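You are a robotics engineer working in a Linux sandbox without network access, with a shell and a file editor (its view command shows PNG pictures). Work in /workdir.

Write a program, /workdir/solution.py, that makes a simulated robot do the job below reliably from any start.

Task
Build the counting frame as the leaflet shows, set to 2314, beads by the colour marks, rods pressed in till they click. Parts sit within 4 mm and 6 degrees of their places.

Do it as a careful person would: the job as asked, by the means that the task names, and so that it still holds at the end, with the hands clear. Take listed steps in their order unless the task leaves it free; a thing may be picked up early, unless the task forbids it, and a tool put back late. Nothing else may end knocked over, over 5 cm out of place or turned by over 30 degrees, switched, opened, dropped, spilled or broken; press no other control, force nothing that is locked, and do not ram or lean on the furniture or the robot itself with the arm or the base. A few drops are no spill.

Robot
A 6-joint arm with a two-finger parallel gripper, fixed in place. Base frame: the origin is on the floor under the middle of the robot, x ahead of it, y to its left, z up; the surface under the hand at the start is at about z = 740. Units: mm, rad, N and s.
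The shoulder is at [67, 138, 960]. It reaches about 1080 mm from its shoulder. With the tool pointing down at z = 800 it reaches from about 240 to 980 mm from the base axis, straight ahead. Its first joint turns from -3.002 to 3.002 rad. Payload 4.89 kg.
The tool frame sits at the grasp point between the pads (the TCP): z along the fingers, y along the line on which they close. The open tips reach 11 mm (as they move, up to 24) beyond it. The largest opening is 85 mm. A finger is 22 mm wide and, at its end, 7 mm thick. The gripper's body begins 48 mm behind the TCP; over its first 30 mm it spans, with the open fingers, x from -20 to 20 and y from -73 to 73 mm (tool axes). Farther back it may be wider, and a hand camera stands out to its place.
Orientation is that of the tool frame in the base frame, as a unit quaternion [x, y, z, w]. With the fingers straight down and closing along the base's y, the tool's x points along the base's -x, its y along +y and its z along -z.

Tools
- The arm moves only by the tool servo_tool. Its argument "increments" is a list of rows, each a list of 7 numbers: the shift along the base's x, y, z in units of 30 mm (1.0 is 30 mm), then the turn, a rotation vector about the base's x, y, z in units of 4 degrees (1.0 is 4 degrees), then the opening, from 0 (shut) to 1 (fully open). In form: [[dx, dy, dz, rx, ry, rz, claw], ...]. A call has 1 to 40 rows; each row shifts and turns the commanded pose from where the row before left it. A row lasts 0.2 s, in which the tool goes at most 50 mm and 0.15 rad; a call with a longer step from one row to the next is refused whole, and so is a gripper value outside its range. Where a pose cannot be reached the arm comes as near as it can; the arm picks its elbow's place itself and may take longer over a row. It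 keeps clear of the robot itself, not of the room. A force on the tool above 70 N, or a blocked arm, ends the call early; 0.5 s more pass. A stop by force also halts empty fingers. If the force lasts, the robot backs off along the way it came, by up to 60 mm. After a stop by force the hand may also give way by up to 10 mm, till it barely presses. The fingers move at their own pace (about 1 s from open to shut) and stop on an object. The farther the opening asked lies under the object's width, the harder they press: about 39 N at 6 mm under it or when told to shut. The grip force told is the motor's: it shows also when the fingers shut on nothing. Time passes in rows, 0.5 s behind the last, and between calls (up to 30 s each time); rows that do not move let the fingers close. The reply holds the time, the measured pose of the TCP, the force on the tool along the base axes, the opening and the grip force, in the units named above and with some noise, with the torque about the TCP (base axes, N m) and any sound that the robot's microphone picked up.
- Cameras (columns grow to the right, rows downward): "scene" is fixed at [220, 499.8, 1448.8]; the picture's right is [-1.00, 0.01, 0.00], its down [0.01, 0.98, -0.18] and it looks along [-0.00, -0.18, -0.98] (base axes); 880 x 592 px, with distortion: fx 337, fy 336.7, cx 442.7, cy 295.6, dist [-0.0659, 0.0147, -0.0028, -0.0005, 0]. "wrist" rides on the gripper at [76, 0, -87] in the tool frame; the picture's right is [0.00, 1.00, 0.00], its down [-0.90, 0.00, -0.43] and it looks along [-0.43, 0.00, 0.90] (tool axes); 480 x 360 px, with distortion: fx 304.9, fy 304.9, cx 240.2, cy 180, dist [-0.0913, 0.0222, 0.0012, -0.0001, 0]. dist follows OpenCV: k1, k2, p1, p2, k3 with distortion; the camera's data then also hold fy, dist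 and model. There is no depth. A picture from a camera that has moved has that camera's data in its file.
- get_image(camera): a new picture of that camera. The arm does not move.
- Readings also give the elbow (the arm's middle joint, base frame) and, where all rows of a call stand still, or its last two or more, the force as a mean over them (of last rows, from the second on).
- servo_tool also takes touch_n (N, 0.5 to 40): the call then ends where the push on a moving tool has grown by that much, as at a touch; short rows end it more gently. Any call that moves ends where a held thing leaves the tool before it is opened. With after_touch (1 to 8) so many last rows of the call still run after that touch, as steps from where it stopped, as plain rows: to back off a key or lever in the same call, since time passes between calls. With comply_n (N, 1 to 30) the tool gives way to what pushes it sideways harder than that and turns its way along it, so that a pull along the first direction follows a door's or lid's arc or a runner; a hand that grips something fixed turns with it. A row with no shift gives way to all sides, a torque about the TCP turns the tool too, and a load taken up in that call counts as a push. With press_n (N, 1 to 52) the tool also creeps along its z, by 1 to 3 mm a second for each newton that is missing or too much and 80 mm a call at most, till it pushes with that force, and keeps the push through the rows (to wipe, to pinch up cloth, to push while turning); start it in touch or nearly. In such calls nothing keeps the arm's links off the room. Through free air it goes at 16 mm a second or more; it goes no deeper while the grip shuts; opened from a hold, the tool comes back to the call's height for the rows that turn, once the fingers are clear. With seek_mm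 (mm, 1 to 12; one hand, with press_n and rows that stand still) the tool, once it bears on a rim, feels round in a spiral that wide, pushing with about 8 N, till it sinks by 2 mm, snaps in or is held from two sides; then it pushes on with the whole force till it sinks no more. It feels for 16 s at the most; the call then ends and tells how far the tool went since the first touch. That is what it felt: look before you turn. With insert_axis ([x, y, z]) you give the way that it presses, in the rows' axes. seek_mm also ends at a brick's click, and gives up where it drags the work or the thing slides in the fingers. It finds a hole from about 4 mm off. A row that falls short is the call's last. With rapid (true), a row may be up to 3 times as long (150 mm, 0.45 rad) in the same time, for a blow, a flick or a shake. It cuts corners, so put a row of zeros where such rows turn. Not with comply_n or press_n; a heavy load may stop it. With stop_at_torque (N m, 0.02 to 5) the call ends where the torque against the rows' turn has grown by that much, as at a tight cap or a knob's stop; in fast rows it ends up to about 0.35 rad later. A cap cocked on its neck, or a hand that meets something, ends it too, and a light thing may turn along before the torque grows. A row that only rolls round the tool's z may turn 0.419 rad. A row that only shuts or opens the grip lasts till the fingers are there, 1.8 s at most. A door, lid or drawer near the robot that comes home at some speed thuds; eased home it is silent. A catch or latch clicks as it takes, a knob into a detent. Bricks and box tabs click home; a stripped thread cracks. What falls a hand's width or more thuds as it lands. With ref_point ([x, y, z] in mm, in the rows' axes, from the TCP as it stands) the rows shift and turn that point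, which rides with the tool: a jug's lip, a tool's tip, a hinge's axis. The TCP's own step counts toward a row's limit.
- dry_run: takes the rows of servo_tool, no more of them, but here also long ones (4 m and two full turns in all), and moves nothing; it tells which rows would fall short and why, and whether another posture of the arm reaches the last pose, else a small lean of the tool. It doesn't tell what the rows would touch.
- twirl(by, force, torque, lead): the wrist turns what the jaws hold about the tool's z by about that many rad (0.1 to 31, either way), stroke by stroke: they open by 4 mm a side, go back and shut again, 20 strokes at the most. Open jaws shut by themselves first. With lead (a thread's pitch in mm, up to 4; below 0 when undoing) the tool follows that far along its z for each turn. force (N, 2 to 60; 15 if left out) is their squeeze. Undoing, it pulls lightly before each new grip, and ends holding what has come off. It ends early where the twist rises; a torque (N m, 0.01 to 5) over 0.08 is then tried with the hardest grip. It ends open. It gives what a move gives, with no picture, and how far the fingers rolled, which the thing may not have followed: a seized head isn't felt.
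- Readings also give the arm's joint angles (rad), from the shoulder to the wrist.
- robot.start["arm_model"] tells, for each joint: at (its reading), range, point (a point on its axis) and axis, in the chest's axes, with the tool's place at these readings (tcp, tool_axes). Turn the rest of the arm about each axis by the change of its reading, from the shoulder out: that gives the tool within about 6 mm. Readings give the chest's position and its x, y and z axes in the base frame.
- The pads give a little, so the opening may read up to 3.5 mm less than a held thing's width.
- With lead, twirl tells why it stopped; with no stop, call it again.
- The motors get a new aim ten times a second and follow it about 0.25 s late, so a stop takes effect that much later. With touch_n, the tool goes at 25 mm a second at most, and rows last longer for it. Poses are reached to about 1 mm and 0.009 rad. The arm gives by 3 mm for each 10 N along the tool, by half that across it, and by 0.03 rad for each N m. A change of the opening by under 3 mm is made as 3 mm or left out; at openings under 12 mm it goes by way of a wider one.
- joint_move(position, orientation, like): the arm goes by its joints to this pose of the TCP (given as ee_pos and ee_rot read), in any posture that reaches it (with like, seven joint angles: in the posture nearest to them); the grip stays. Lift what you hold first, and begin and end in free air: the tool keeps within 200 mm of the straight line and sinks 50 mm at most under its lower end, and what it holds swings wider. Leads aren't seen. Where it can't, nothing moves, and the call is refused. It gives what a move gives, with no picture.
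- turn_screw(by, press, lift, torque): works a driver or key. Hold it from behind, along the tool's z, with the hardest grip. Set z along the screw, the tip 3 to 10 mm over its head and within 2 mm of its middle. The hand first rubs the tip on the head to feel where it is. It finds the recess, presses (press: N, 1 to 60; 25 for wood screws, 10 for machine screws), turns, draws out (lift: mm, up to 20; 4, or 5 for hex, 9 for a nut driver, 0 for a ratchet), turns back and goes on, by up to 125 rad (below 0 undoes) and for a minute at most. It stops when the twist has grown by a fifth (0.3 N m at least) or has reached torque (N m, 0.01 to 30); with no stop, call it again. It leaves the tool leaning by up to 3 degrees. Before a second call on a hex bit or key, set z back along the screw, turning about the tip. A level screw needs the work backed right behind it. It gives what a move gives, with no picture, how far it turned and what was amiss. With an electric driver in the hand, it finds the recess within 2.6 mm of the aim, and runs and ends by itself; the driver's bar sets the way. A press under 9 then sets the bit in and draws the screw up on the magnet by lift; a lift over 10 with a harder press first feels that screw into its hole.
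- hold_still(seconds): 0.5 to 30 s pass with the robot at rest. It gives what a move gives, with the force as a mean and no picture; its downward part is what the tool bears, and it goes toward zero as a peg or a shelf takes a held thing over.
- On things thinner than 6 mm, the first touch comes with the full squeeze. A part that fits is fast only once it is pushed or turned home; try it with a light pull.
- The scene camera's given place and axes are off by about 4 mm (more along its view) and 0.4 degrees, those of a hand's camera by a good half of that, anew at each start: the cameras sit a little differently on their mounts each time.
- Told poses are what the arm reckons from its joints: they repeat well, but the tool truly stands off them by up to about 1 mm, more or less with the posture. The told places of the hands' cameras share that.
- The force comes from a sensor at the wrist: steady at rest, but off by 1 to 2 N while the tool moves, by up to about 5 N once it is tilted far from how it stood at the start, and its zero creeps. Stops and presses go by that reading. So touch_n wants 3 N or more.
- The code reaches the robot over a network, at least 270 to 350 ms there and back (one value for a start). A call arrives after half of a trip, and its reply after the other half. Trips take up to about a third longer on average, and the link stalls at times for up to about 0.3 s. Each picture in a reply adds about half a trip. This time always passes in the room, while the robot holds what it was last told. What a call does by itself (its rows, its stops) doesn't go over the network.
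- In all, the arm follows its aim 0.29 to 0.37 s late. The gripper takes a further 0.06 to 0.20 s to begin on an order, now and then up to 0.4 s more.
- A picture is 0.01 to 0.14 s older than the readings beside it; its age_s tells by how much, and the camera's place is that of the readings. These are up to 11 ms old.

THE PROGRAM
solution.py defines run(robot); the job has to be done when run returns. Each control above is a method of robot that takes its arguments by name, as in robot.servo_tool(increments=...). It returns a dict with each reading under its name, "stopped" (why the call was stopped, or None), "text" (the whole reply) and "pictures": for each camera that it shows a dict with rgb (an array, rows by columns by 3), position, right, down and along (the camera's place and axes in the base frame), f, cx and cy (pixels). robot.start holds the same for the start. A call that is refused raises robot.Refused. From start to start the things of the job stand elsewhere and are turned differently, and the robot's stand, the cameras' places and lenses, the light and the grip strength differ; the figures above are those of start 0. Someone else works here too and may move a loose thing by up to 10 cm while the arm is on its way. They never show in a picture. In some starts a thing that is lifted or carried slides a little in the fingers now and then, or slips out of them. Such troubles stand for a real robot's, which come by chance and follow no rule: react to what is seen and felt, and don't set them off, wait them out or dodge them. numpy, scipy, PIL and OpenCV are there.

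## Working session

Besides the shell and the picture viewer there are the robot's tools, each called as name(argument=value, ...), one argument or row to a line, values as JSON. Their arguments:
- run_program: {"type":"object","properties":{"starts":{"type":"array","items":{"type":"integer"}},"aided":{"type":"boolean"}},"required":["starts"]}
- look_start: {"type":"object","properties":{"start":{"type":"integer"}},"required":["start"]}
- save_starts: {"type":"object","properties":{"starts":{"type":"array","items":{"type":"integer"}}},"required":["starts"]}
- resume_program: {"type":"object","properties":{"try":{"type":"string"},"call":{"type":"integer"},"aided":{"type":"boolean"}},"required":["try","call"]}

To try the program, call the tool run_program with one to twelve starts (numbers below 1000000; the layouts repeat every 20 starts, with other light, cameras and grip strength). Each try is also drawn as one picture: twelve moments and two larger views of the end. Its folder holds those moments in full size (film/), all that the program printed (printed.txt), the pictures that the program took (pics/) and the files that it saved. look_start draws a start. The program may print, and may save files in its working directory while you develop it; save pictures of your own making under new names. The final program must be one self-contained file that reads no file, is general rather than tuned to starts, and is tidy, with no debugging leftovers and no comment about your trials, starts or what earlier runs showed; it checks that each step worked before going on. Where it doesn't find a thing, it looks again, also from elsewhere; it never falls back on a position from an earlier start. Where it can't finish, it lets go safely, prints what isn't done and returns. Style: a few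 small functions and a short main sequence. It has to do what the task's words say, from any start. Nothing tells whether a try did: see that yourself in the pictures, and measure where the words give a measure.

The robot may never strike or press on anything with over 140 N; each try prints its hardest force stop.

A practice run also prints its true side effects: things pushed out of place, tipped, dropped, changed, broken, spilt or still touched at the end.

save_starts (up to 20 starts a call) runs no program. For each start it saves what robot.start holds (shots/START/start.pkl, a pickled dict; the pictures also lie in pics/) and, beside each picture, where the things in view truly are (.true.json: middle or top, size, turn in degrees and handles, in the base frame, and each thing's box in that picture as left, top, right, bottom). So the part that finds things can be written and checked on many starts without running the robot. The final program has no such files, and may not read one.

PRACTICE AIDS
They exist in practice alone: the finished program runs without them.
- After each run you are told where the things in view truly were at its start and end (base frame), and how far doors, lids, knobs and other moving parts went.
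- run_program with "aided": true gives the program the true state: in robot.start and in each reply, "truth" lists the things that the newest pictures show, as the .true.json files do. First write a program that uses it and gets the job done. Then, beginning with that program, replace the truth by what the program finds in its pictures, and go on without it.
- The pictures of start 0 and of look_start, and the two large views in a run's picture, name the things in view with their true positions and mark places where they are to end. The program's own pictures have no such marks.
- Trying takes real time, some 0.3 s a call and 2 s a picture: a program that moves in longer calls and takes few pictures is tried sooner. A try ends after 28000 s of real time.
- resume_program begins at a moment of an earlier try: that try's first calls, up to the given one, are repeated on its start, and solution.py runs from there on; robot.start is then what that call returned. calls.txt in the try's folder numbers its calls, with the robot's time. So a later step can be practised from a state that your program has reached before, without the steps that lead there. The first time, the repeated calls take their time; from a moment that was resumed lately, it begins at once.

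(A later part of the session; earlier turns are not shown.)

```bash
cd /workdir; cat src/d_find.py src/e_kinds.py
```

```text
# ---------------------------------------------------------------- finding things in a view

def disc(radius):
    size = 2 * int(radius / PLAN_STEP) + 1
    return cv2.getStructuringElement(cv2.MORPH_ELLIPSE, (size, size))


def outlines(mask, gap):
    """The outer outlines in a mask, with gaps of this width bridged."""
    closed = cv2.morphologyEx(mask, cv2.MORPH_CLOSE, disc(gap / 2))
    return cv2.findContours(closed, cv2.RETR_EXTERNAL, cv2.CHAIN_APPROX_NONE)[0]


def patches(view, name, z, gap=0):
    """Each patch of a material at height z: its pose (x along it), its length and its width."""
    points, mask = view.plan(name, z)
    for outline in outlines(mask, gap):
        centre, (a, b), turn = cv2.minAreaRect(outline)
        at = pose(points[0, 0] + np.append(centre, 0) * PLAN_STEP, UP * (turn + 90 * (b > a)))
        yield at, (max(a, b) + 1) * PLAN_STEP, (min(a, b) + 1) * PLAN_STEP


def distinct(poses, apart):
    kept = []
    for at in poses:
        if all(distance(at, other) > apart for other in kept):
            kept.append(at)
    return kept


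def find_frames(view):
    """Likely poses of the base, the best first, from pairs of its colour marks."""
    marks = [(x, at[:3, 3]) for colour, x in HOLES.items()
             for at, length, width in patches(view, colour, BASE_Z) if 25 < length < 75 and width < 45]
    scored = []
    for (x, p), (x2, p2) in itertools.combinations(marks, 2):
        if x2 > x and abs(np.linalg.norm(p2 - p) - (x2 - x)) < 15:
            at = pose((p + p2) / 2, UP * heading(p2 - p)) @ pose((-(x + x2) / 2, -MARK_Y, 0))
            score = sum(view.shows(c, transform(at, box((h - 15, h, h + 15), (MARK_Y,), (0,))))
                        for c, h in HOLES.items())
            wood = view.shows("wood", transform(at, box((-120, -62, 0, 62, 120), (-12, 10, 30), (0,))))
            scored.append((score * wood, at))
    return distinct([at for score, at in sorted(scored, key=lambda s: -s[0]) if score > 0.8], 30)


def find_holders(view):
    for at, length, width in patches(view, "brown", BOARD_Z + HOLDER_HEIGHT, 16):
        if width > 70 and length < 150:
            guesses = [at @ pose(turn=UP * turn) for turn in (0, 20, -20, 45)]
            holder, share = max((best_fit(view, shape, guesses, (10, 10, 1, 0, 0, 10), 0.7, 14)
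                                 for shape in (HOLDER_TOP, HOLDER)), key=lambda result: result[1])
            if share > 0.5:
                yield holder


def find_sticks(view, length, width):
    """Roughly where sticks of wood lie, the clearest first; on wood they show by their dark flanks."""
    along, across = np.meshgrid(np.arange(-view.extent, view.extent, 5.0),
                                np.arange(-view.extent, view.extent, 1.0), indexing="ij")
    grid, half, scored = np.dstack([along, across, 0 * along]), width // 2, []
    for turn in range(0, 180, 3):
        at = pose((*view.middle[:2], BOARD_Z + 20), UP * turn)
        pixels = view.project(transform(at, grid))
        wood, dark, clear = (sample(im, pixels) for im in (view.like["wood"], view.like["hole"], view.clear))
        dark = cv2.blur(dark, (1, 3))
        flank, core = cv2.dilate(dark, np.ones((1, 5))), cv2.blur(dark, (half, 1))
        sides = [np.maximum(4 * (np.roll(flank, side * (half + 1), 1) - core),
                            1 - np.roll(wood, side * (half + 4), 1)) for side in (-1, 1)]
        evidence = cv2.blur(wood * clear, (width - 3, 1)) * np.clip(np.minimum(*sides), 0, 1)
        score = cv2.blur(evidence, (1, length // 5), borderType=cv2.BORDER_CONSTANT)
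        scored.append((score.max(), at @ pose(grid.reshape(-1, 3)[score.argmax()])))
    return [at for score, at in sorted(scored, key=lambda s: -s[0]) if score > 0.55]


def count_beads(view, frame, colour):
    """How many beads are on a rod, by how high their colour reaches behind it."""
    hole = transform(frame, (HOLES[colour], 0, 0))
    behind = pose(hole, UP * heading(hole - view.camera[:3, 3]))
    tops = [transform(behind, box((10,), (-9, 9), (BEAD_HEIGHT * n,))) for n in range(1, 6)]
    return sum(view.shows(colour, top) > 0.5 for top in tops)


def clutter(view):
    """Points on whatever shows on the table; broad things are taken to be tall as well."""
    points, mask = view.plan("thing", BOARD_Z + BEAD_HEIGHT)
    low, broad = (cv2.morphologyEx(mask, cv2.MORPH_OPEN, disc(r)) > 0 for r in (3, 30))
    return np.vstack([points[low][::3], points[broad][::7] + UP * 50])


# ---------------------------------------------------------------- the kinds of parts

def pinch(foot, width, skew):
    """The tool pitched by skew, with its fingertips as near to a place on a surface as they can go."""
    edge = np.clip(11 * np.tan(np.radians(skew)), -11, 11)
    lift = 1.5 + (11 - abs(edge)) * abs(np.sin(np.radians(skew)))
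    return foot @ hand(UP * lift, 0, skew) @ pose((-edge, 0, -tip_depth(width)))


class Kind:
    """A sort of part, with the ways to find it in a view and to take it.

    Its width lies between the pads, which come to it with opening. spread is how far it may lie from
    where it was found; enough is the share of its outline that has to show in the fingers.
    A grasp is the part's pose with its x the way that the hand faces, the tool's pose, and a cost."""

    @property
    def hull(self):
        return self.shape[0][0]

    def refit(self, view, guess):
        return fit(view, self.shape, guess, self.spread)

    def room(self, at):
        """A convex point set a little larger than the part."""
        return transform(at, self.hull + 3 * np.sign(self.hull))


class StandingRod(Kind):
    shape, width, opening, enough = ROD, 10, 30.0, 0.2
    spread = (1.5, 1.5, 0.3, 0.3, 0.1, 0)

    def find(self, view, frame):
        leans = [np.eye(4)] + [pose(turn=4.5 * way) for way in compass(8)]
        stretches = [box((0,), (0,), (z, z + 4, z + 8)) for z in (-38, 0, 52)]
        for holder in find_holders(view):
            for slot in box((-26, 26), (-26, 26), (-SLOT_DEPTH,)):
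                guesses = [holder @ pose(slot) @ lean @ pose(UP * ROD_LENGTH / 2) for lean in leans]
                wooden = [at for at in guesses
                          if all(view.shows("wood", transform(at, s)) > 0.5 for s in stretches)]
                rod, share = best_fit(view, ROD, wooden, (1, 1, 1, 0.5, 0.5, 0), 0.4, 4)
                if share > 0.4:
                    yield rod

    def grasps(self, rod):
        for yaw, skew in itertools.product(range(0, 360, 15), range(0, 16, 3)):
            part = rod @ pose(turn=UP * yaw)
            yield part, part @ hand(UP * (ROD_LENGTH / 2 - 24), 0, skew), 0.2 * skew


class LyingRod(Kind):
    shape, length, width, opening, enough = ROD, 130, 10, 30.0, 0.2
    spread = (0.3, 5, 8, 3, 0.1, 0)

    def find(self, view, frame):
        for at, length, width in patches(view.without(transform(frame, BASE_BLOCK)), "wood", BOARD_Z + 5):
            if 100 < length < 160 and width < 20:
                rod, share = self.refit(view, at @ pose(turn=(0, 90, 0)))
                if share > 0.5:
                    yield rod

    def grasps(self, rod):
        """By one end and aslant, so that the hand can stand it up by leaning the other way."""
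        for turn in (0, 180):
            flat = pose(rod[:3, 3], UP * (heading(rod[:3, 2]) + turn))
            yield flat @ pose(turn=(0, 90, 0)), pinch(flat @ pose((50, 0, -5)), self.width, -45), 0


class Bead(Kind):
    width, opening, enough = 37, 52.0, 0.6
    spread = (5, 5, 5, 8, 8, 0)

    def __init__(self, colour):
        self.colour = colour
        self.shape = [(rings((15, -9), (18.85, -5), (18.85, 5), (15, 9)), colour), (rings((6, 7.5)), "bore")]

    def find(self, view, frame):
        view = view.without(*(transform(frame, mark) for mark, colour in MARKS if colour == self.colour))
        points, mask = view.plan(self.colour, BOARD_Z + BEAD_HEIGHT / 2)
        filled = cv2.drawContours(np.zeros_like(mask), outlines(mask, 5), -1, 1, cv2.FILLED)
        depth = cv2.GaussianBlur(cv2.distanceTransform(filled, cv2.DIST_L2, 5), (0, 0), 1) * PLAN_STEP
        peaks = (depth == cv2.dilate(depth, disc(14))) & (depth > 6) & (depth < 30)
        for flat in distinct([pose(point) for point in points[peaks]], 14):
            guesses = [flat] + [flat @ pose(UP * 10, 90 * way) for way in compass(8)]
            bead, share = best_fit(view, self.shape, guesses, (10, 10, 8, 12, 12, 0), 0.8)
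            inside = view.project(transform(bead, rings((13, -8), (16, 0), (13, 8))))
            filled = sample(view.like[self.colour] * view.clear, inside).mean()
            if share > 0.62 and share + filled > 1.48 and TABLE_Z - 10 < bead[2, 3] < BASE_Z + 35:
                yield self.at_rest(view, bead)

    def refit(self, view, guess):
        bead, share = super().refit(view, guess)
        return self.at_rest(view, bead), share

    def at_rest(self, view, bead):
        """Move a bead along the line of sight onto what it lies on, as gloss makes it seem lower."""
        if angle(bead[:3, 2], UP) < 6:
            bead = pose(bead[:3, 3], UP * (heading(bead[:3, 1]) - 90))
        gaps = np.array([TABLE_Z, BOARD_Z, BASE_Z]) - transform(bead, self.hull)[:, 2].min()
        sight = view.camera[:3, 3] - bead[:3, 3]
        return pose(sight / sight[2] * next((gap for gap in gaps if -2 < gap < 10), 0)) @ bead

    def grasps(self, bead):
        tilt, slope = angle(bead[:3, 2], UP), heading(bead[:3, 2])
        sides = [(slope, tilt), (slope + 180, -tilt)] if tilt > 6 else [(yaw, 0) for yaw in range(0, 360, 15)]
        for yaw, lean in sides:
            part = pose(bead[:3, 3], UP * yaw) @ pose(turn=(0, lean, 0))
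            if tilt > 55:
                yield part, within_reach(backed(hand(bead[:3, 3], yaw), 15)), 0
                continue
            for skew in range(-45, 46, 5):
                tool = pinch(part @ pose(-UP * BEAD_HEIGHT / 2), self.width, skew)
                yield part, tool, 0.2 * abs(skew) + 6 * (abs(skew) > MOST_SKEW)


class Bar(Kind):
    shape, length, width, opening, enough = [(box((-112, 112), (-12, 12), (-9, 9)), "wood")], 224, 24, 44.0, 0.6
    spread = (5, 5, 2, 0, 1, 2)

    def find(self, view, frame):
        view = view.without(transform(frame, BASE_BLOCK))
        for at, length, width in patches(view, "wood", BOARD_Z + BAR_HEIGHT / 2):
            if 190 < length < 270 and 15 < width < 50:
                bar, share = fit(view, self.shape, at, (10, 10, 3, 0, 2, 5))
                if share > 0.6:
                    yield bar

    def grasps(self, bar):
        """Off its middle, so that the camera sees its near end."""
        for part in (bar, bar @ pose(turn=UP * 180)):
            yield part, pinch(part @ pose((-40, 0, -BAR_HEIGHT / 2)), self.width, 0), 0


STANDING_ROD, LYING_ROD, BAR = StandingRod(), LyingRod(), Bar()
BEADS = {colour: Bead(colour) for colour in COUNTS}
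```

```bash
cd /workdir; cat src/f_work.py src/g_job.py
```

```text
# ---------------------------------------------------------------- knowing the table

class Work:
    """What is known of the frame and of the loose parts, and the ways to look for them."""

    def __init__(self, arm):
        self.arm, self.frame = arm, None
        self.stacks = {}                        # the number of beads on each rod that is in
        self.leads = defaultdict(list)          # where loose parts of each kind were last seen
        self.failed = []                        # grasps that did not work

    @property
    def facing(self):
        return heading(self.frame[:3, 1])

    def at(self, x, y, z, turn=0.0):
        """A pose at a place in the frame's axes, facing the base's front, or turned from that."""
        return self.frame @ pose((x, y, z), UP * (90 + turn))

    def place_of(self, at):
        return transform(inverse(self.frame), at[:3, 3])

    def nearby(self, poses):
        return [at for at in poses if np.all(abs(self.place_of(at)[:2] - (0, -110)) < (560, 300))]

    def view_from(self, x, y, z):
        return self.arm.look_from(self.at(x, y, z) @ hand())

    def columns(self):
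        """The rods that are in and the beads on them, as convex point sets."""
        solids = []
        for colour, count in self.stacks.items():
            hole = self.at(HOLES[colour], 0, 0)
            solids.append(transform(hole, rings(*((7, z) for z in np.linspace(0, ROD_TOP, 12)))))
            if count:
                solids.append(transform(hole, rings(*((21, z) for z in np.linspace(0, BEAD_HEIGHT * count, 9)))))
        return solids

    def obstacles(self, view, solids=()):
        """Points on what the hand has to keep clear of, the leaflets behind the work included."""
        solids = [*solids, *self.columns()]
        base = box(range(-135, 136, 10), range(-47, 48, 10), (0,))
        behind = box(range(-600, 601, 20), (210,), range(0, 201, 20))
        return np.vstack([clutter(view.without(transform(self.frame, BASE_BLOCK), *self.columns())),
                          transform(self.frame, base), transform(self.frame, behind), *solids])

    def track_frame(self, view):
        frame, share = fit(view.without(*self.columns()), BASE, self.frame, (4, 4, 0.1, 0, 0, 1))
        if share > 0.55:
            self.frame = frame
        return share > 0.55

    def find_frame(self, views):
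        """Find the base in these views or by looking round from high up; gives a view from above it."""
        pivot = np.append(self.arm.tool[:2, 3], BASE_Z + 450)
        around = (self.arm.look_from(backed(hand(pivot, heading(pivot) + turn, 25), -120), 800)
                  for turn in (0, -60, 60, -120, 120))
        known = self.frame
        for view in itertools.chain(views, around):
            for self.frame in find_frames(view)[:2]:
                above = self.view_from(0, -20, 200)
                for self.frame in find_frames(above)[:1]:
                    if self.track_frame(above) and self.track_frame(above):
                        return above
        self.frame = known
        raise GiveUp("the base is nowhere to be seen")

    def calibrate(self):
        arm, views, offsets = self.arm, [], []
        for *spot, pitch in ((0, 0, 170, 0, 0), (0, -40, 110, 0, 20), (0, 0, 90, 90, 0),
                             (0, 0, 80, 0, 0), (0, 0, 90, -90, 0), (0, 30, 120, 0, -20)):
            arm.move(within_reach(self.at(*spot) @ hand(pitch=pitch)))
            views.append(arm.look())
            offsets.append(views[-1].told[:3, 3] - transform(arm.tool, CAMERA_IN_TOOL))
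        arm.mount, frame = fit_mount(views, self.frame)
        arm.drift = np.mean(offsets, axis=0)
        self.frame = pose(-arm.drift) @ frame

    def loose(self, view, kind):
        return distinct(self.nearby(kind.find(view.without(*self.columns()), self.frame)), 15)

    def survey(self, spots):
        views = [self.view_from(x, y, 300) for x, y in spots]
        self.leads.clear()
        for kind in (STANDING_ROD, *BEADS.values(), BAR):
            parts = distinct([at for view in views for at in self.loose(view, kind)], 22)
            self.leads[kind] = sorted(parts, key=lambda at: np.linalg.norm(at[:2, 3]))

    def locate(self, kind):
        """Find a part of this kind and look at it from above: gives it, its like, and the view."""
        for spots in ((), *SURVEYS):
            if spots:
                self.survey(spots)
            leads = self.leads[kind]
            for _ in range(12):
                if not leads:
                    break
                lead = leads.pop(0)
                x, y, _ = self.place_of(lead)
                view = self.view_from(x, y - 25, 190)
                parts = sorted(self.loose(view, kind), key=lambda at: distance(at, lead))
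                if parts:
                    leads[:] = distinct([parts[0]] + leads, 22)
                    if np.linalg.norm((parts[0] - lead)[:2, 3]) < 40:
                        return parts[0], parts[1:], view
        raise Lost("the part is nowhere to be seen")

    def sticks(self, view, kind):
        """Roughly where a rod or the bar has fallen; what stands is left out, and the base's front."""
        standing = [*self.loose(view, STANDING_ROD), *self.leads[STANDING_ROD]]
        front = transform(self.frame, box((-137, 137), (-50, -42), (-BASE_HEIGHT, 0)))
        view = view.without(front, *self.columns(), *map(STANDING_ROD.room, standing))
        return self.nearby(find_sticks(view, kind.length, kind.width))


# ---------------------------------------------------------------- handling parts

def crowding(tool, opening, obstacles, load=None):
    """How far obstacles reach into the room that the hand needs on its way down to a pose."""
    x, y, z = transform(inverse(tool), obstacles).T
    tip = tip_depth(opening)
    rooms = [(-11, 11, opening / 2 + 8, tip, 8), (-13, 13, opening / 2 + 26, tip - 34, 6),
             (-20, 20, 73, -48, 10), (-50, 100, 45, -66, 10)]
    if load is not None:
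        rooms.append((load[:, 0].min(), *load.max(0), 25))
    gaps = [np.max([back - x, x - front, abs(y) - wide, z - deep], axis=0).min(initial=99) - margin
            for back, front, wide, deep, margin in rooms]
    return -np.minimum(gaps, 0).sum()


def choose_grasp(work, grasps, opening, obstacles):
    """The cheapest grasp that is in reach and has room; those that failed are tried last."""
    def usable(tool):
        return (reachable(tool) and reachable(backed(tool, APPROACH))
                and abs(wrapped(yaw_of(tool) - heading(tool[:3, 3]))) < 150
                and transform(tool, CAMERA_IN_TOOL)[2] > BOARD_Z + 45)

    def cost(tool):
        failures = sum(distance(tool, at) < 25 and abs(tool[:3, 1] @ at[:3, 1]) > 0.8 for at in work.failed)
        turn = abs(wrapped(yaw_of(tool) - work.facing))
        return crowding(tool, opening, obstacles) + 0.02 * turn + 12 * failures

    grasps = [(own + cost(tool), part, tool) for part, tool, own in grasps if usable(tool)]
    if not grasps:
        raise Retry("the part is out of reach")
    return min(grasps, key=lambda grasp: grasp[0])[1:]


def fetch(work, kind):
    """Take a part, after a last look at it from close by."""
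    arm = work.arm
    part, others, view = work.locate(kind)
    obstacles = work.obstacles(view.without(kind.room(part)), [transform(at, kind.hull) for at in others])
    obstacles = obstacles[obstacles[:, 2] > transform(part, kind.hull)[:, 2].min() + 4]
    part, tool = choose_grasp(work, kind.grasps(part), kind.opening, obstacles)
    held = inverse(tool) @ part
    arm.opening = kind.opening
    arm.travel(backed(tool, APPROACH))
    seen, share = kind.refit(arm.look(), part)
    tried = any(distance(tool, at) < 25 for at in work.failed)
    work.failed.append(tool)
    if share < 0.4 or np.linalg.norm((seen - part)[:2, 3]) > 8:
        raise Retry("the part has moved")
    left = arm.feel(seen @ inverse(held), 5, 5)
    if left > (7 if tried else 3):
        arm.move(backed(arm.tool, APPROACH))
        raise Retry("something is in the fingers' way")
    if left > 2:
        arm.move(backed(arm.tool, 3))
    arm.take(kind, held)
    work.failed.clear()
    work.leads[kind].pop(0)


def put_down(work):
    """Lay the held part as flat as it will go on a free place in front of the base."""
    arm, kind = work.arm, work.arm.kind
    view = work.view_from(0, -90, 260)
    obstacles = work.obstacles(view.without(transform(arm.tool, arm.load)))
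    level = min((hand(yaw=work.facing - 90, pitch=pitch) for pitch in range(-45, 31, 5)),
                key=lambda tool: np.ptp(transform(tool @ arm.held, kind.hull)[:, 2]))
    foot = np.append((level @ arm.held)[:2, 3], transform(level, arm.load)[:, 2].min())
    spots = transform(work.frame, box(range(-240, 241, 15), range(-140, -74, 5), (-BASE_HEIGHT,)))
    tool = min((placed(level, spot - foot) for spot in spots), key=lambda at:
               crowding(at, kind.opening, obstacles, arm.load) + 0.02 * distance(at, work.at(100, -120, 0)))
    arm.travel(raised(tool, 60))
    arm.feel(raised(tool, -12), 3)
    arm.move(raised(arm.tool, 2))
    work.leads[LYING_ROD if kind is STANDING_ROD else kind].insert(0, tool @ arm.held)
    arm.release(kind)


def take_stick(work, kind, stick, view):
    """Feel down astride a fallen rod or bar, whose height is not known, and take it."""
    arm, opening = work.arm, kind.width + 14
    on_base = np.all(abs(work.place_of(stick)[:2]) < BASE_BLOCK.max(0)[:2])
    flat = placed(stick, (*stick[:2, 3], BASE_Z if on_base else BOARD_Z))
    grasps = [(raised(part, 5), pinch(part @ pose((x, 0, 0)), kind.width, 0), 0.1 * abs(x))
              for part in (flat, flat @ pose(turn=UP * 180)) for x in (-45, -25, 0, 25, 45)]
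    outline = transform(stick, box((-kind.length / 2, kind.length / 2), (-opening / 2, opening / 2), (0,)))
    obstacles = work.obstacles(view.without(outline), map(STANDING_ROD.room, work.loose(view, STANDING_ROD)))
    part, tool = choose_grasp(work, grasps, opening, obstacles[obstacles[:, 2] > flat[2, 3] + 4])
    work.failed.append(tool)
    arm.opening = opening
    arm.travel(raised(tool, BASE_HEIGHT + ROD_TOP + 30))
    arm.feel(raised(tool, -BOARD_HEIGHT - 3))
    arm.move(raised(arm.tool, 2))
    arm.take(kind, inverse(tool) @ part @ pose(turn=(0, 90 * (kind is LYING_ROD), 0)))
    work.failed.clear()


def rescue(work, kind):
    """Look for a rod or the bar that has fallen, and lay it where it can be taken properly."""
    for x, y in itertools.chain(*SURVEYS):
        if work.arm.held is not None:
            break
        sticks = work.sticks(work.view_from(x, y, 300), kind)
        for _ in range(2):
            if sticks:
                yaw = work.facing + (heading(sticks[0][:3, 0]) - work.facing + 90) % 180 - 90
                view = work.arm.look_from(hand(raised(sticks[0], 200)[:3, 3], yaw), 160)
                sticks = work.sticks(view, kind)
        if sticks:
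            take_stick(work, kind, sticks[0], view)
    if work.arm.held is not None:
        put_down(work)


def measure(work, x, y, z, turn=0.0):
    """Hold the part at a place by the frame, and measure how it sits in the fingers."""
    arm, kind = work.arm, work.arm.kind
    slides = [(0, 0), (6, 0), (12, 0), (18, 0), (0, 6), (0, -6), (0, 20), (0, -20)]
    for shift in (0, 0, 10, -10, 0):
        view = arm.look_from(work.at(x, y + shift, z, turn) @ inverse(arm.held))
        shape = [(transform(arm.held, points), name) for points, name in kind.shape]
        guesses = [arm.tool @ pose(UP * slide, (0, swing, 0)) for slide, swing in slides]
        tool, share = best_fit(view, shape, guesses, (2, 0.5, 4, 0.7, 5, 0.5), 0.8)
        before = arm.load
        if share > kind.enough:
            arm.held = inverse(arm.tool) @ tool @ arm.held
        if not work.track_frame(view.without(transform(arm.tool @ arm.held, kind.hull))):
            work.find_frame([view])
        elif share > kind.enough and np.abs(arm.load - before).max() < 2.5:
            return
    put_down(work)
    raise Retry("the part cannot be made out in the fingers")


def lower(arm, goal, gap, short, force):
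    """Feel the held part down from gap above its goal to within short of it, trying beside a rim."""
    for x, y in ((0, 0), (1.5, 0), (-1.5, 0), (0, 1.5), (0, -1.5), (3, 0), (-3, 0)):
        tool = goal @ pose((x, y, 0)) @ inverse(arm.held)
        arm.settle(raised(tool, gap))
        if arm.feel(tool, 3) < short or arm.feel(tool, 1.5, force) < short:
            return
    arm.move(raised(tool, gap + 15))
    raise Retry("the part does not go in")


def tap(work, x, height, force):
    """Press down on the frame with shut fingers; gives the height that was met, if any."""
    arm, met = work.arm, None
    tool = backed(work.at(x, 0, height, -90) @ hand(), tip_depth(0))
    arm.opening = 0.0
    arm.travel(raised(tool, 30))
    arm.settle(raised(tool, 22))
    if arm.feel(raised(tool, -6), 2) > 1.5:
        arm.press(force)
        met = work.place_of(arm.tool)[2] - tip_depth(0)
    arm.move(raised(tool, 30))
    return met


# ---------------------------------------------------------------- the steps

def find_base(work):
    arm = work.arm
    views = [View(picture, arm.tool[:3, 3], 800) for picture in arm.robot.start["pictures"].values()]
    arm.cast = work.find_frame(views).cast
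    work.calibrate()


def measure_rod(work, x):
    """See the rod's tip against a colour mark, then touch the base to learn how far off it is."""
    arm, tip = work.arm, -UP * ROD_LENGTH / 2
    sight = transform(inverse(arm.held), CAMERA_IN_TOOL) - tip
    measure(work, x, MARK_Y + 30 * sight[0] / sight[2], 30 + ROD_LENGTH / 2)
    tool = work.at(x, MARK_Y / 2, ROD_LENGTH / 2) @ inverse(arm.held)
    arm.move(raised(tool, 25))
    arm.feel(raised(tool, -15), 2.5)
    sight = transform(arm.held, tip) - CAMERA_IN_TOOL
    gap = work.place_of(arm.tool @ arm.held @ pose(tip))[2]
    arm.held = pose(-sight * gap / (arm.tool[2, :3] @ sight)) @ arm.held
    arm.move(raised(arm.tool, 12))


def insert_rod(work, x):
    arm = work.arm
    if arm.held is None:
        fetch(work, LYING_ROD if work.leads[LYING_ROD] else STANDING_ROD)
    measure_rod(work, x)
    lower(arm, work.at(x, 0, ROD_TOP - ROD_LENGTH / 2 - 3), HOLE_DEPTH + 9, 12, 13)
    arm.press(16)
    arm.release(arm.kind)


def set_rod(work, colour):
    """Stand a rod in its hole and press it in till it clicks."""
    arm, x = work.arm, HOLES[colour]
    arm.clicked = False
    with suppress(Lost):
        insert_rod(work, x)
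    for force in (20, 30, 5):
        if not arm.clicked and (height := tap(work, x, ROD_TOP, force)) is None:
            persevere(rescue, work, LYING_ROD)
            raise Retry("the rod is not in its hole")
    if not arm.clicked and height > ROD_TOP + 1:
        raise GiveUp("the rod does not click in")
    work.stacks[colour] = 0


def thread_bead(work, colour):
    arm, x, turn = work.arm, HOLES[colour], 90 * np.sign(HOLES[colour])
    if arm.held is None:
        fetch(work, BEADS[colour])
    if angle(arm.held[:3, 2], -UP) > MOST_SKEW + 5 or arm.width < arm.kind.width - 4:
        put_down(work)
        raise Retry("the bead sat crooked in the fingers")
    measure(work, x, -85, ROD_TOP + 38, turn)
    height = max(ROD_TOP - 57, BEAD_HEIGHT * (work.stacks[colour] + 0.5) + 3)
    lower(arm, work.at(x, 0, height, turn), ROD_TOP + 15 - height, ROD_TOP - 15 - height, 9)
    arm.grip(arm.kind.opening)


def count_stack(work, colour):
    view = work.view_from(HOLES[colour] / 2, -55, 185)
    if not work.track_frame(view):
        work.find_frame([view])
        raise Retry("the base has moved")
    work.stacks[colour] = count_beads(view, work.frame, colour)


def add_bead(work, colour, number):
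    """Thread a bead, and see that the rod then carries this many."""
    if work.stacks[colour] < number:
        try:
            thread_bead(work, colour)
        except Lost:
            work.leads[BEADS[colour]].insert(0, pose((*work.arm.tool[:2, 3], BOARD_Z)))
        persevere(count_stack, work, colour)
    if work.stacks[colour] < number:
        raise Retry("the bead is not on its rod")


def fit_bar(work):
    arm = work.arm
    if arm.held is None:
        fetch(work, BAR)
    turn = 90 * np.sign(wrapped(yaw_of(arm.tool) - work.facing))
    measure(work, 0, -110, ROD_TOP + 38, turn)
    lower(arm, work.at(0, 0, BAR_TOP - BAR_HEIGHT / 2 - 2, turn), BAR_HOLE_DEPTH + 8, 6, 9)
    arm.release(BAR)


def set_bar(work):
    """Put the bar on the rods, and feel that both its ends are down."""
    with suppress(Lost):
        fit_bar(work)
    heights = [tap(work, x, BAR_TOP, 6) for x in (-78, 78)]
    if any(height is None or abs(height - BAR_TOP) > 3 for height in heights):
        persevere(rescue, work, BAR)
        raise Retry("the bar is not down on the rods")


def withdraw(work):
    """Leave the hand empty, and clear of the work."""
    if work.arm.held is not None:
        with suppress(Retry):
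            put_down(work)
    if work.frame is not None:
        with suppress(Retry):
            work.arm.travel(work.at(0, -140, 260) @ hand())


def run(robot):
    work = Work(Arm(robot))
    steps = [("finding the base", find_base)]
    steps += [(f"the {colour} rod", set_rod, colour) for colour in HOLES]
    steps += [(f"{colour} bead {n}", add_bead, colour, n)
              for colour, count in COUNTS.items() for n in range(1, count + 1)]
    steps += [("the top bar", set_bar)]
    for done, (_, step, *arguments) in enumerate(steps):
        try:
            persevere(step, work, *arguments)
        except (GiveUp, robot.Refused) as reason:
            print(f"Stopped: {reason}. Not done: {', '.join(name for name, *_ in steps[done:])}.")
            break
    withdraw(work)
```

```bash
cd /workdir; cat dev/build.sh dev/u.py dev/t16.py dev/t14.py dev/show.py dev/chk.py dev/dbg.py dev/drop.py; ls runs | tail -30
```

```text
#!/bin/sh
cd /workdir; cat src/*.py > solution.py
if [ "$1" != final ]; then cat dev/dbg.py >> solution.py; for f in "$@"; do cat dev/$f.py >> solution.py; done; fi
python3 -m py_compile solution.py && wc -l solution.py
exec(open('dev/t.py').read())
def lv(run,n):
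    d=pickle.load(open(f'runs/{run}/v{n:03d}.pkl','rb')); pic=dict(d['pic']); pic['rgb']=cv2.imread(f'runs/{run}/v{n:03d}.png')[...,::-1].copy()
    v=View(pic,d['tool'][:3,3],420,d['cast'],d['mount'],d['drift'])
    return v.without(*[transform(d['tool'],p) for p in fingers(d['width'])]),d
def P(T): return f"{T[:3,3]} z{T[:3,2]}"
exec(open('dev/u.py').read())
def one(s):
    out=[]; run=f'010_start{s}'
    ns=sorted(int(f[-7:-4]) for f in glob.glob(f'runs/{run}/v*.png'))
    for n in ns[7:]:
        v,d=lv(run,n)
        if d['held'] is not None or d['tool'][2,3]<950: continue
        w=Work(None); w.frame=d['frame']; w.stacks=d['stacks']
        T=[t for t in d['truth'] if t['name']=='counting bead']
        vv=v.without(*w.columns(),*(transform(w.frame, m) for m,_ in MARKS))
        for c,k in BEADS.items():
            for b in w.loose(v,k):
                t=min(T,key=lambda t:np.linalg.norm(np.array(t['centre'])-b[:3,3]))
                e=np.linalg.norm((b[:3,3]-t['centre'])[:2])
                pts=transform(b,rings((13,8),(13,-8),(16,0)))
                out.append((s,n,c,e,t['tilt'],angle(b[:3,2],UP),fit(vv,k.shape,b,(10,10,8,12,12,0))[1],vv.shows(c,pts),sample(vv.clear,vv.project(pts)).mean()))
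    return out
if __name__=='__main__':
    from multiprocessing import Pool
    cv2.setNumThreads(1)
    R=sum(Pool(2).map(one,(1,3,4,5,7,8,11,12,13,16,18)),[]); pickle.dump(R,open('dev/beads.pkl','wb'))
    A=np.array([r[3:] for r in R]); good=A[:,0]<20
    for name,m in (('flat',good&(np.minimum(A[:,1],180-A[:,1])<30)),('edge',good&(np.minimum(A[:,1],180-A[:,1])>=30)),('false',~good)):
        print(name,m.sum())
        for j,l in ((3,'share'),(4,'fill'),(5,'seen')): print('  ',l,np.percentile(A[m,j],[0,1,5,25,50,75,95,100]))
    for r in R:
        if (r[3]>=20 and r[7]>0.6) or (r[3]<20 and r[7]<0.8): print(r[:3],np.array(r[3:]))
exec(open('dev/u.py').read())
def mk(d):
    w=Work(None); w.frame=d['frame']; w.stacks=d['stacks']; return w
def one(s):
    out=[]; run=f'010_start{s}'
    ns=sorted(int(f[-7:-4]) for f in glob.glob(f'runs/{run}/v*.png'))
    for n in ns[-3:]+[17]:
        v,d=lv(run,n); w=mk(d); t0=time.time()
        T=[t for t in d['truth'] if t['name']=='counting bead']
        seen=set(); r=[]
        for c,k in BEADS.items():
            for b in w.loose(v,k):
                i=int(np.argmin([np.linalg.norm(np.array(t['centre'])-b[:3,3]) for t in T])); seen.add(i); t=T[i]
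                e=b[:3,3]-t['centre']; ti=angle(b[:3,2],UP); tt=min(t['tilt'],180-t['tilt'])
                if np.linalg.norm(e[:2])>5 or abs(min(ti,180-ti)-tt)>8 or tt>30: r.append(f"{c[0]}{e.round().astype(int)}t{ti:.0f}/{tt}")
        rods=w.loose(v,STANDING_ROD)
        out.append(f"{n}: {len(seen)}/{len(T)} rods {[round(angle(x[:3,2],UP)) for x in rods]} "+' '.join(r))
    return f"{s} "+' | '.join(out)+f" {time.time()-t0:.1f}s"
if __name__=='__main__':
    from multiprocessing import Pool
    cv2.setNumThreads(1)
    for l in Pool(2).map(one,(1,3,4,5,7,8,11,12,13,16,18)): print(l)
import sys,cv2,numpy as np,glob
ims=[]
for a in sys.argv[2:]:
    s,n=a.split(':'); ns=sorted(int(f[-7:-4]) for f in glob.glob(f'runs/{sys.argv[1]}_start{s}/v*.png'))
    n=max(k for k in ns if k<=int(n)); im=cv2.imread(f'runs/{sys.argv[1]}_start{s}/v{n:03d}.png')
    im=(255*(im/255/max(np.percentile(im,99)/255,.3)).clip(0,1)**.8).astype(np.uint8)
    cv2.putText(im,f'{s}:{n}',(5,20),0,.6,(0,0,255),2); ims.append(im)
while len(ims)%3 and len(ims)>3: ims.append(ims[0]*0)
cv2.imwrite('dev/a.png',np.vstack([np.hstack(ims[i:i+3]) for i in range(0,len(ims),3)]))
import sys,glob,re
for d in sorted(glob.glob(f'runs/{sys.argv[1]}_start*'),key=lambda d:int(d.split('start')[1])):
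    print(d[5:],open(d+'/printed.txt').read().strip()[-600:])


# ======== development logging (not part of the final program)
import pickle, traceback, time as _time
np.set_printoptions(precision=2, suppress=True, linewidth=200)
_LOG = open("log.txt", "w"); _S = {"n": 0, "o": None, "calls": 0, "ev": []}
def _log(*a): print(f"[{_S['calls']} {_S['o']['clock'] if _S['o'] else 0:.0f}]", *a, file=_LOG, flush=True)
def _rv(T): return Rotation.from_matrix(T[:3, :3]).as_rotvec(degrees=True)
def _p(T): return "None" if T is None else f"{T[:3, 3]} {_rv(T)}"
def _name(k): return getattr(k, "colour", type(k).__name__) if isinstance(k, Kind) else k
def _args(a): return [_name(x) for x in a if isinstance(x, (str, int, Kind))]
_SKIP = ('clock','ee_pos','ee_rot','force','wrist_torque','width','grip_force','joint angles','elbow','chest position','chest axes',"joints allow a turn about the tool's z of",'mean force')
class _Robot:
    def __init__(s, r): s.r = r; s.start = r.start; _S["o"] = r.start
    def __getattr__(s, n): return getattr(s.r, n)
    def servo_tool(s, **k):
        o = s.r.servo_tool(**k); _S["o"] = o; _S["calls"] += 1
        extra = [l for l in o['text'].split('\n') if l.split(':')[0] not in _SKIP]
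        big = np.linalg.norm(o["force"]) > 8 and "press_n" not in k and "touch_n" not in k
        if extra or len(k) > 1 or big or o["stopped"]: _log("   servo", {a: b for a, b in k.items() if a != "increments"}, np.array(o["ee_pos"]), "F", o["force"], "w", o["width"], "stopped" if o["stopped"] else "", str(extra)[:110])
        if "thud" in o["text"] and "touch_n" not in k and k["increments"][0][6] == 0: _S["ev"].append(f"thud@{_S['calls']}")
        if "left the tool" in o["text"]: _S["ev"].append(f"SLIP@{_S['calls']}")
        if "out of reach" in o["text"]: _S["ev"].append(f"reach@{_S['calls']}")
        if big: _S["ev"].append(f"F{np.linalg.norm(o['force']):.0f}@{_S['calls']}")
        return o
    def get_image(s, **k):
        _S["calls"] += 1; _S["pic"] = s.r.get_image(**k); return _S["pic"]
_look = Arm.look
def look(self, *a):
    v = _look(self, *a); _S["n"] += 1
    pic = dict(_S["pic"]["pictures"]["wrist"]); del pic["rgb"]
    cv2.imwrite(f"v{_S['calls']:03d}.png", _S["pic"]["pictures"]["wrist"]["rgb"][..., ::-1])
    pickle.dump(dict(pic=pic, tool=self.tool, width=self.width, cast=self.cast, mount=self.mount, drift=self.drift, held=self.held, frame=_S["work"].frame, stacks=dict(_S["work"].stacks), truth=_S["pic"].get("truth"), extent=v.extent, leads={_name(k): list(l) for k, l in _S["work"].leads.items()}), open(f"v{_S['calls']:03d}.pkl", "wb"))
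    return v
Arm.look = look
def _wrap(owner, name, show=lambda r, *a: ""):
    f = getattr(owner, name) if owner else globals()[name]
    def g(*a, **k):
        try: r = f(*a, **k)
        except (Retry, GiveUp) as e:
            _log(name, _args(a), "RAISED", repr(e))
            if owner is None and name in _STEPS: _S["ev"].append(f"{name}{''.join(map(str, _args(a)))}@{_S['calls']}:{str(e)[4:28]}")
            raise
        _log(name, _args(a), show(r, *a)); return r
    setattr(owner, name, g) if owner else globals().__setitem__(name, g)
_STEPS = ("set_rod", "add_bead", "set_bar", "find_base", "rescue")
for _n in _STEPS: _wrap(None, _n)
def _uv(w, at): return tuple(w.place_of(at).round().astype(int).tolist())
_wrap(None, "tap", lambda r, *a: r)
_wrap(None, "fit_mount", lambda r, *a: f"{_p(r[0])} {_p(r[1])}")
_wrap(None, "count_stack", lambda r, w, c: w.stacks[c])
_wrap(None, "choose_grasp", lambda r, w, g, o, obs: f"part {_uv(w, r[0])} tilt {angle(r[0][:3,2], UP):.0f} yaw {wrapped(yaw_of(r[1]) - w.facing):.0f} held {_p(inverse(r[1]) @ r[0] @ pose(turn=(0,180,0)))} crowd {crowding(r[1], o, obs):.1f}")
_wrap(Work, "survey", lambda r, w, *a: {_name(k): [_uv(w, p) for p in v] for k, v in w.leads.items()})
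_wrap(Work, "sticks", lambda r, w, *a: [(_uv(w, p), round(wrapped(heading(p[:3, 0]) - w.facing))) for p in distinct(r, 30)[:3]])
_wrap(None, "fetch", lambda r, w, *a: w.arm.width)
_wrap(None, "take_stick", lambda r, w, *a: w.arm.width)
_wrap(Work, "find_frame", lambda r, w, *a: _p(w.frame))
_wrap(None, "put_down", lambda r, w: _uv(w, w.arm.tool))
_wrap(None, "measure", lambda r, w, *a: f"held {_p(w.arm.held @ pose(turn=(0,180,0)))} frame {_p(w.frame)}")
_wrap(None, "measure_rod", lambda r, w, *a: f"held {_p(w.arm.held @ pose(turn=(0,180,0)))}")
_wrap(Arm, "settle", lambda r, a, g: f"err {(a.tool - g)[:3, 3]} {angle(a.tool[:3,2], g[:3,2]):.2f} load {np.abs(transform(a.tool, a.load) - transform(g, a.load))[:, :2].max():.2f}")
_wrap(Arm, "feel", lambda r, a, g, *_: f"left {r:.1f} err {(a.tool - g)[:3, 3]}")
_fit = fit
def fit(*a, **k):
    r = _fit(*a, **k); c = [f.name for f in traceback.extract_stack(limit=4)]
    if c[2] == "track_frame" or c[1] == "measure" or ("fetch" in c and c[2] == "refit"): _log("   fit", c[2], f"share {r[1]:.2f} moved", _p(inverse(a[2]) @ r[0]))
    return r
_init = Work.__init__
def _winit(self, *a): _init(self, *a); _S["work"] = self
Work.__init__ = _winit
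_run = run
def run(robot):
    try: _run(_Robot(robot))
    except Exception: print(traceback.format_exc()[-700:])
    print("calls", _S["calls"], "t", _S["o"]["clock"], "events", " ".join(_S["ev"])[:900])

# ======== development: let parts fall on purpose, to practise recovery
_DROP = {"rod": 0.3, "bead": 0.3, "bar": 0.7}; _PATH = {"rod": 520, "bead": 520, "bar": 300}; _MOST = {"rod": 2, "bead": 3, "bar": 1}
_D = {"left": None, "holding": False, "rng": None, "n": {}}
_servo = _Robot.servo_tool
def _dropping(s, **k):
    if _D["rng"] is None: _D["rng"] = np.random.default_rng(int(s.start["pictures"]["wrist"]["rgb"].sum()))
    rows = [list(r) for r in k["increments"]]
    if _D["left"] is not None and len(k) == 1 and rows[0][6] == 0:
        for i, r in enumerate(rows):
            _D["left"] -= 30 * np.linalg.norm(r[:3])
            if _D["left"] < 0:
                _D["left"] = None; _D["holding"] = False; w = _S["o"]["width"]
                rows = rows[:i] + [r[:6] + [min((w + 14) / 85, 1)] for r in rows[i:i + 3]]
                _servo(s, increments=rows); _S["ev"].append(f"DROP {_D['kind']}@{_S['calls']}"); _log("DROP", _D["kind"])
                return _servo(s, increments=[[0] * 7] * 2)
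    o = _servo(s, **k)
    holding = rows[-1][6] == 0 and o["width"] > 5
    if holding and not _D["holding"] and not np.any(rows):
        kind = _D["kind"] = "rod" if o["width"] < 13 else "bar" if o["width"] < 28 else "bead"
        if _D["rng"].random() < _DROP[kind] and _D["n"].get(kind, 0) < _MOST[kind]:
            _D["left"] = _D["rng"].uniform(40, _PATH[kind]); _D["n"][kind] = _D["n"].get(kind, 0) + 1
    if not holding: _D["left"] = None
    _D["holding"] = holding
    return o
_Robot.servo_tool = _dropping
009_start4
009_start5
009_start6
009_start7
009_start8
009_start9
010_start1
010_start11
010_start12
010_start13
010_start14
010_start16
010_start18
010_start3
010_start4
010_start5
010_start7
010_start8
013_start14
013_start2
013_start53
013_start9
014_start1
014_start10
014_start15
014_start17
014_start19
014_start20
014_start3
014_start6
```

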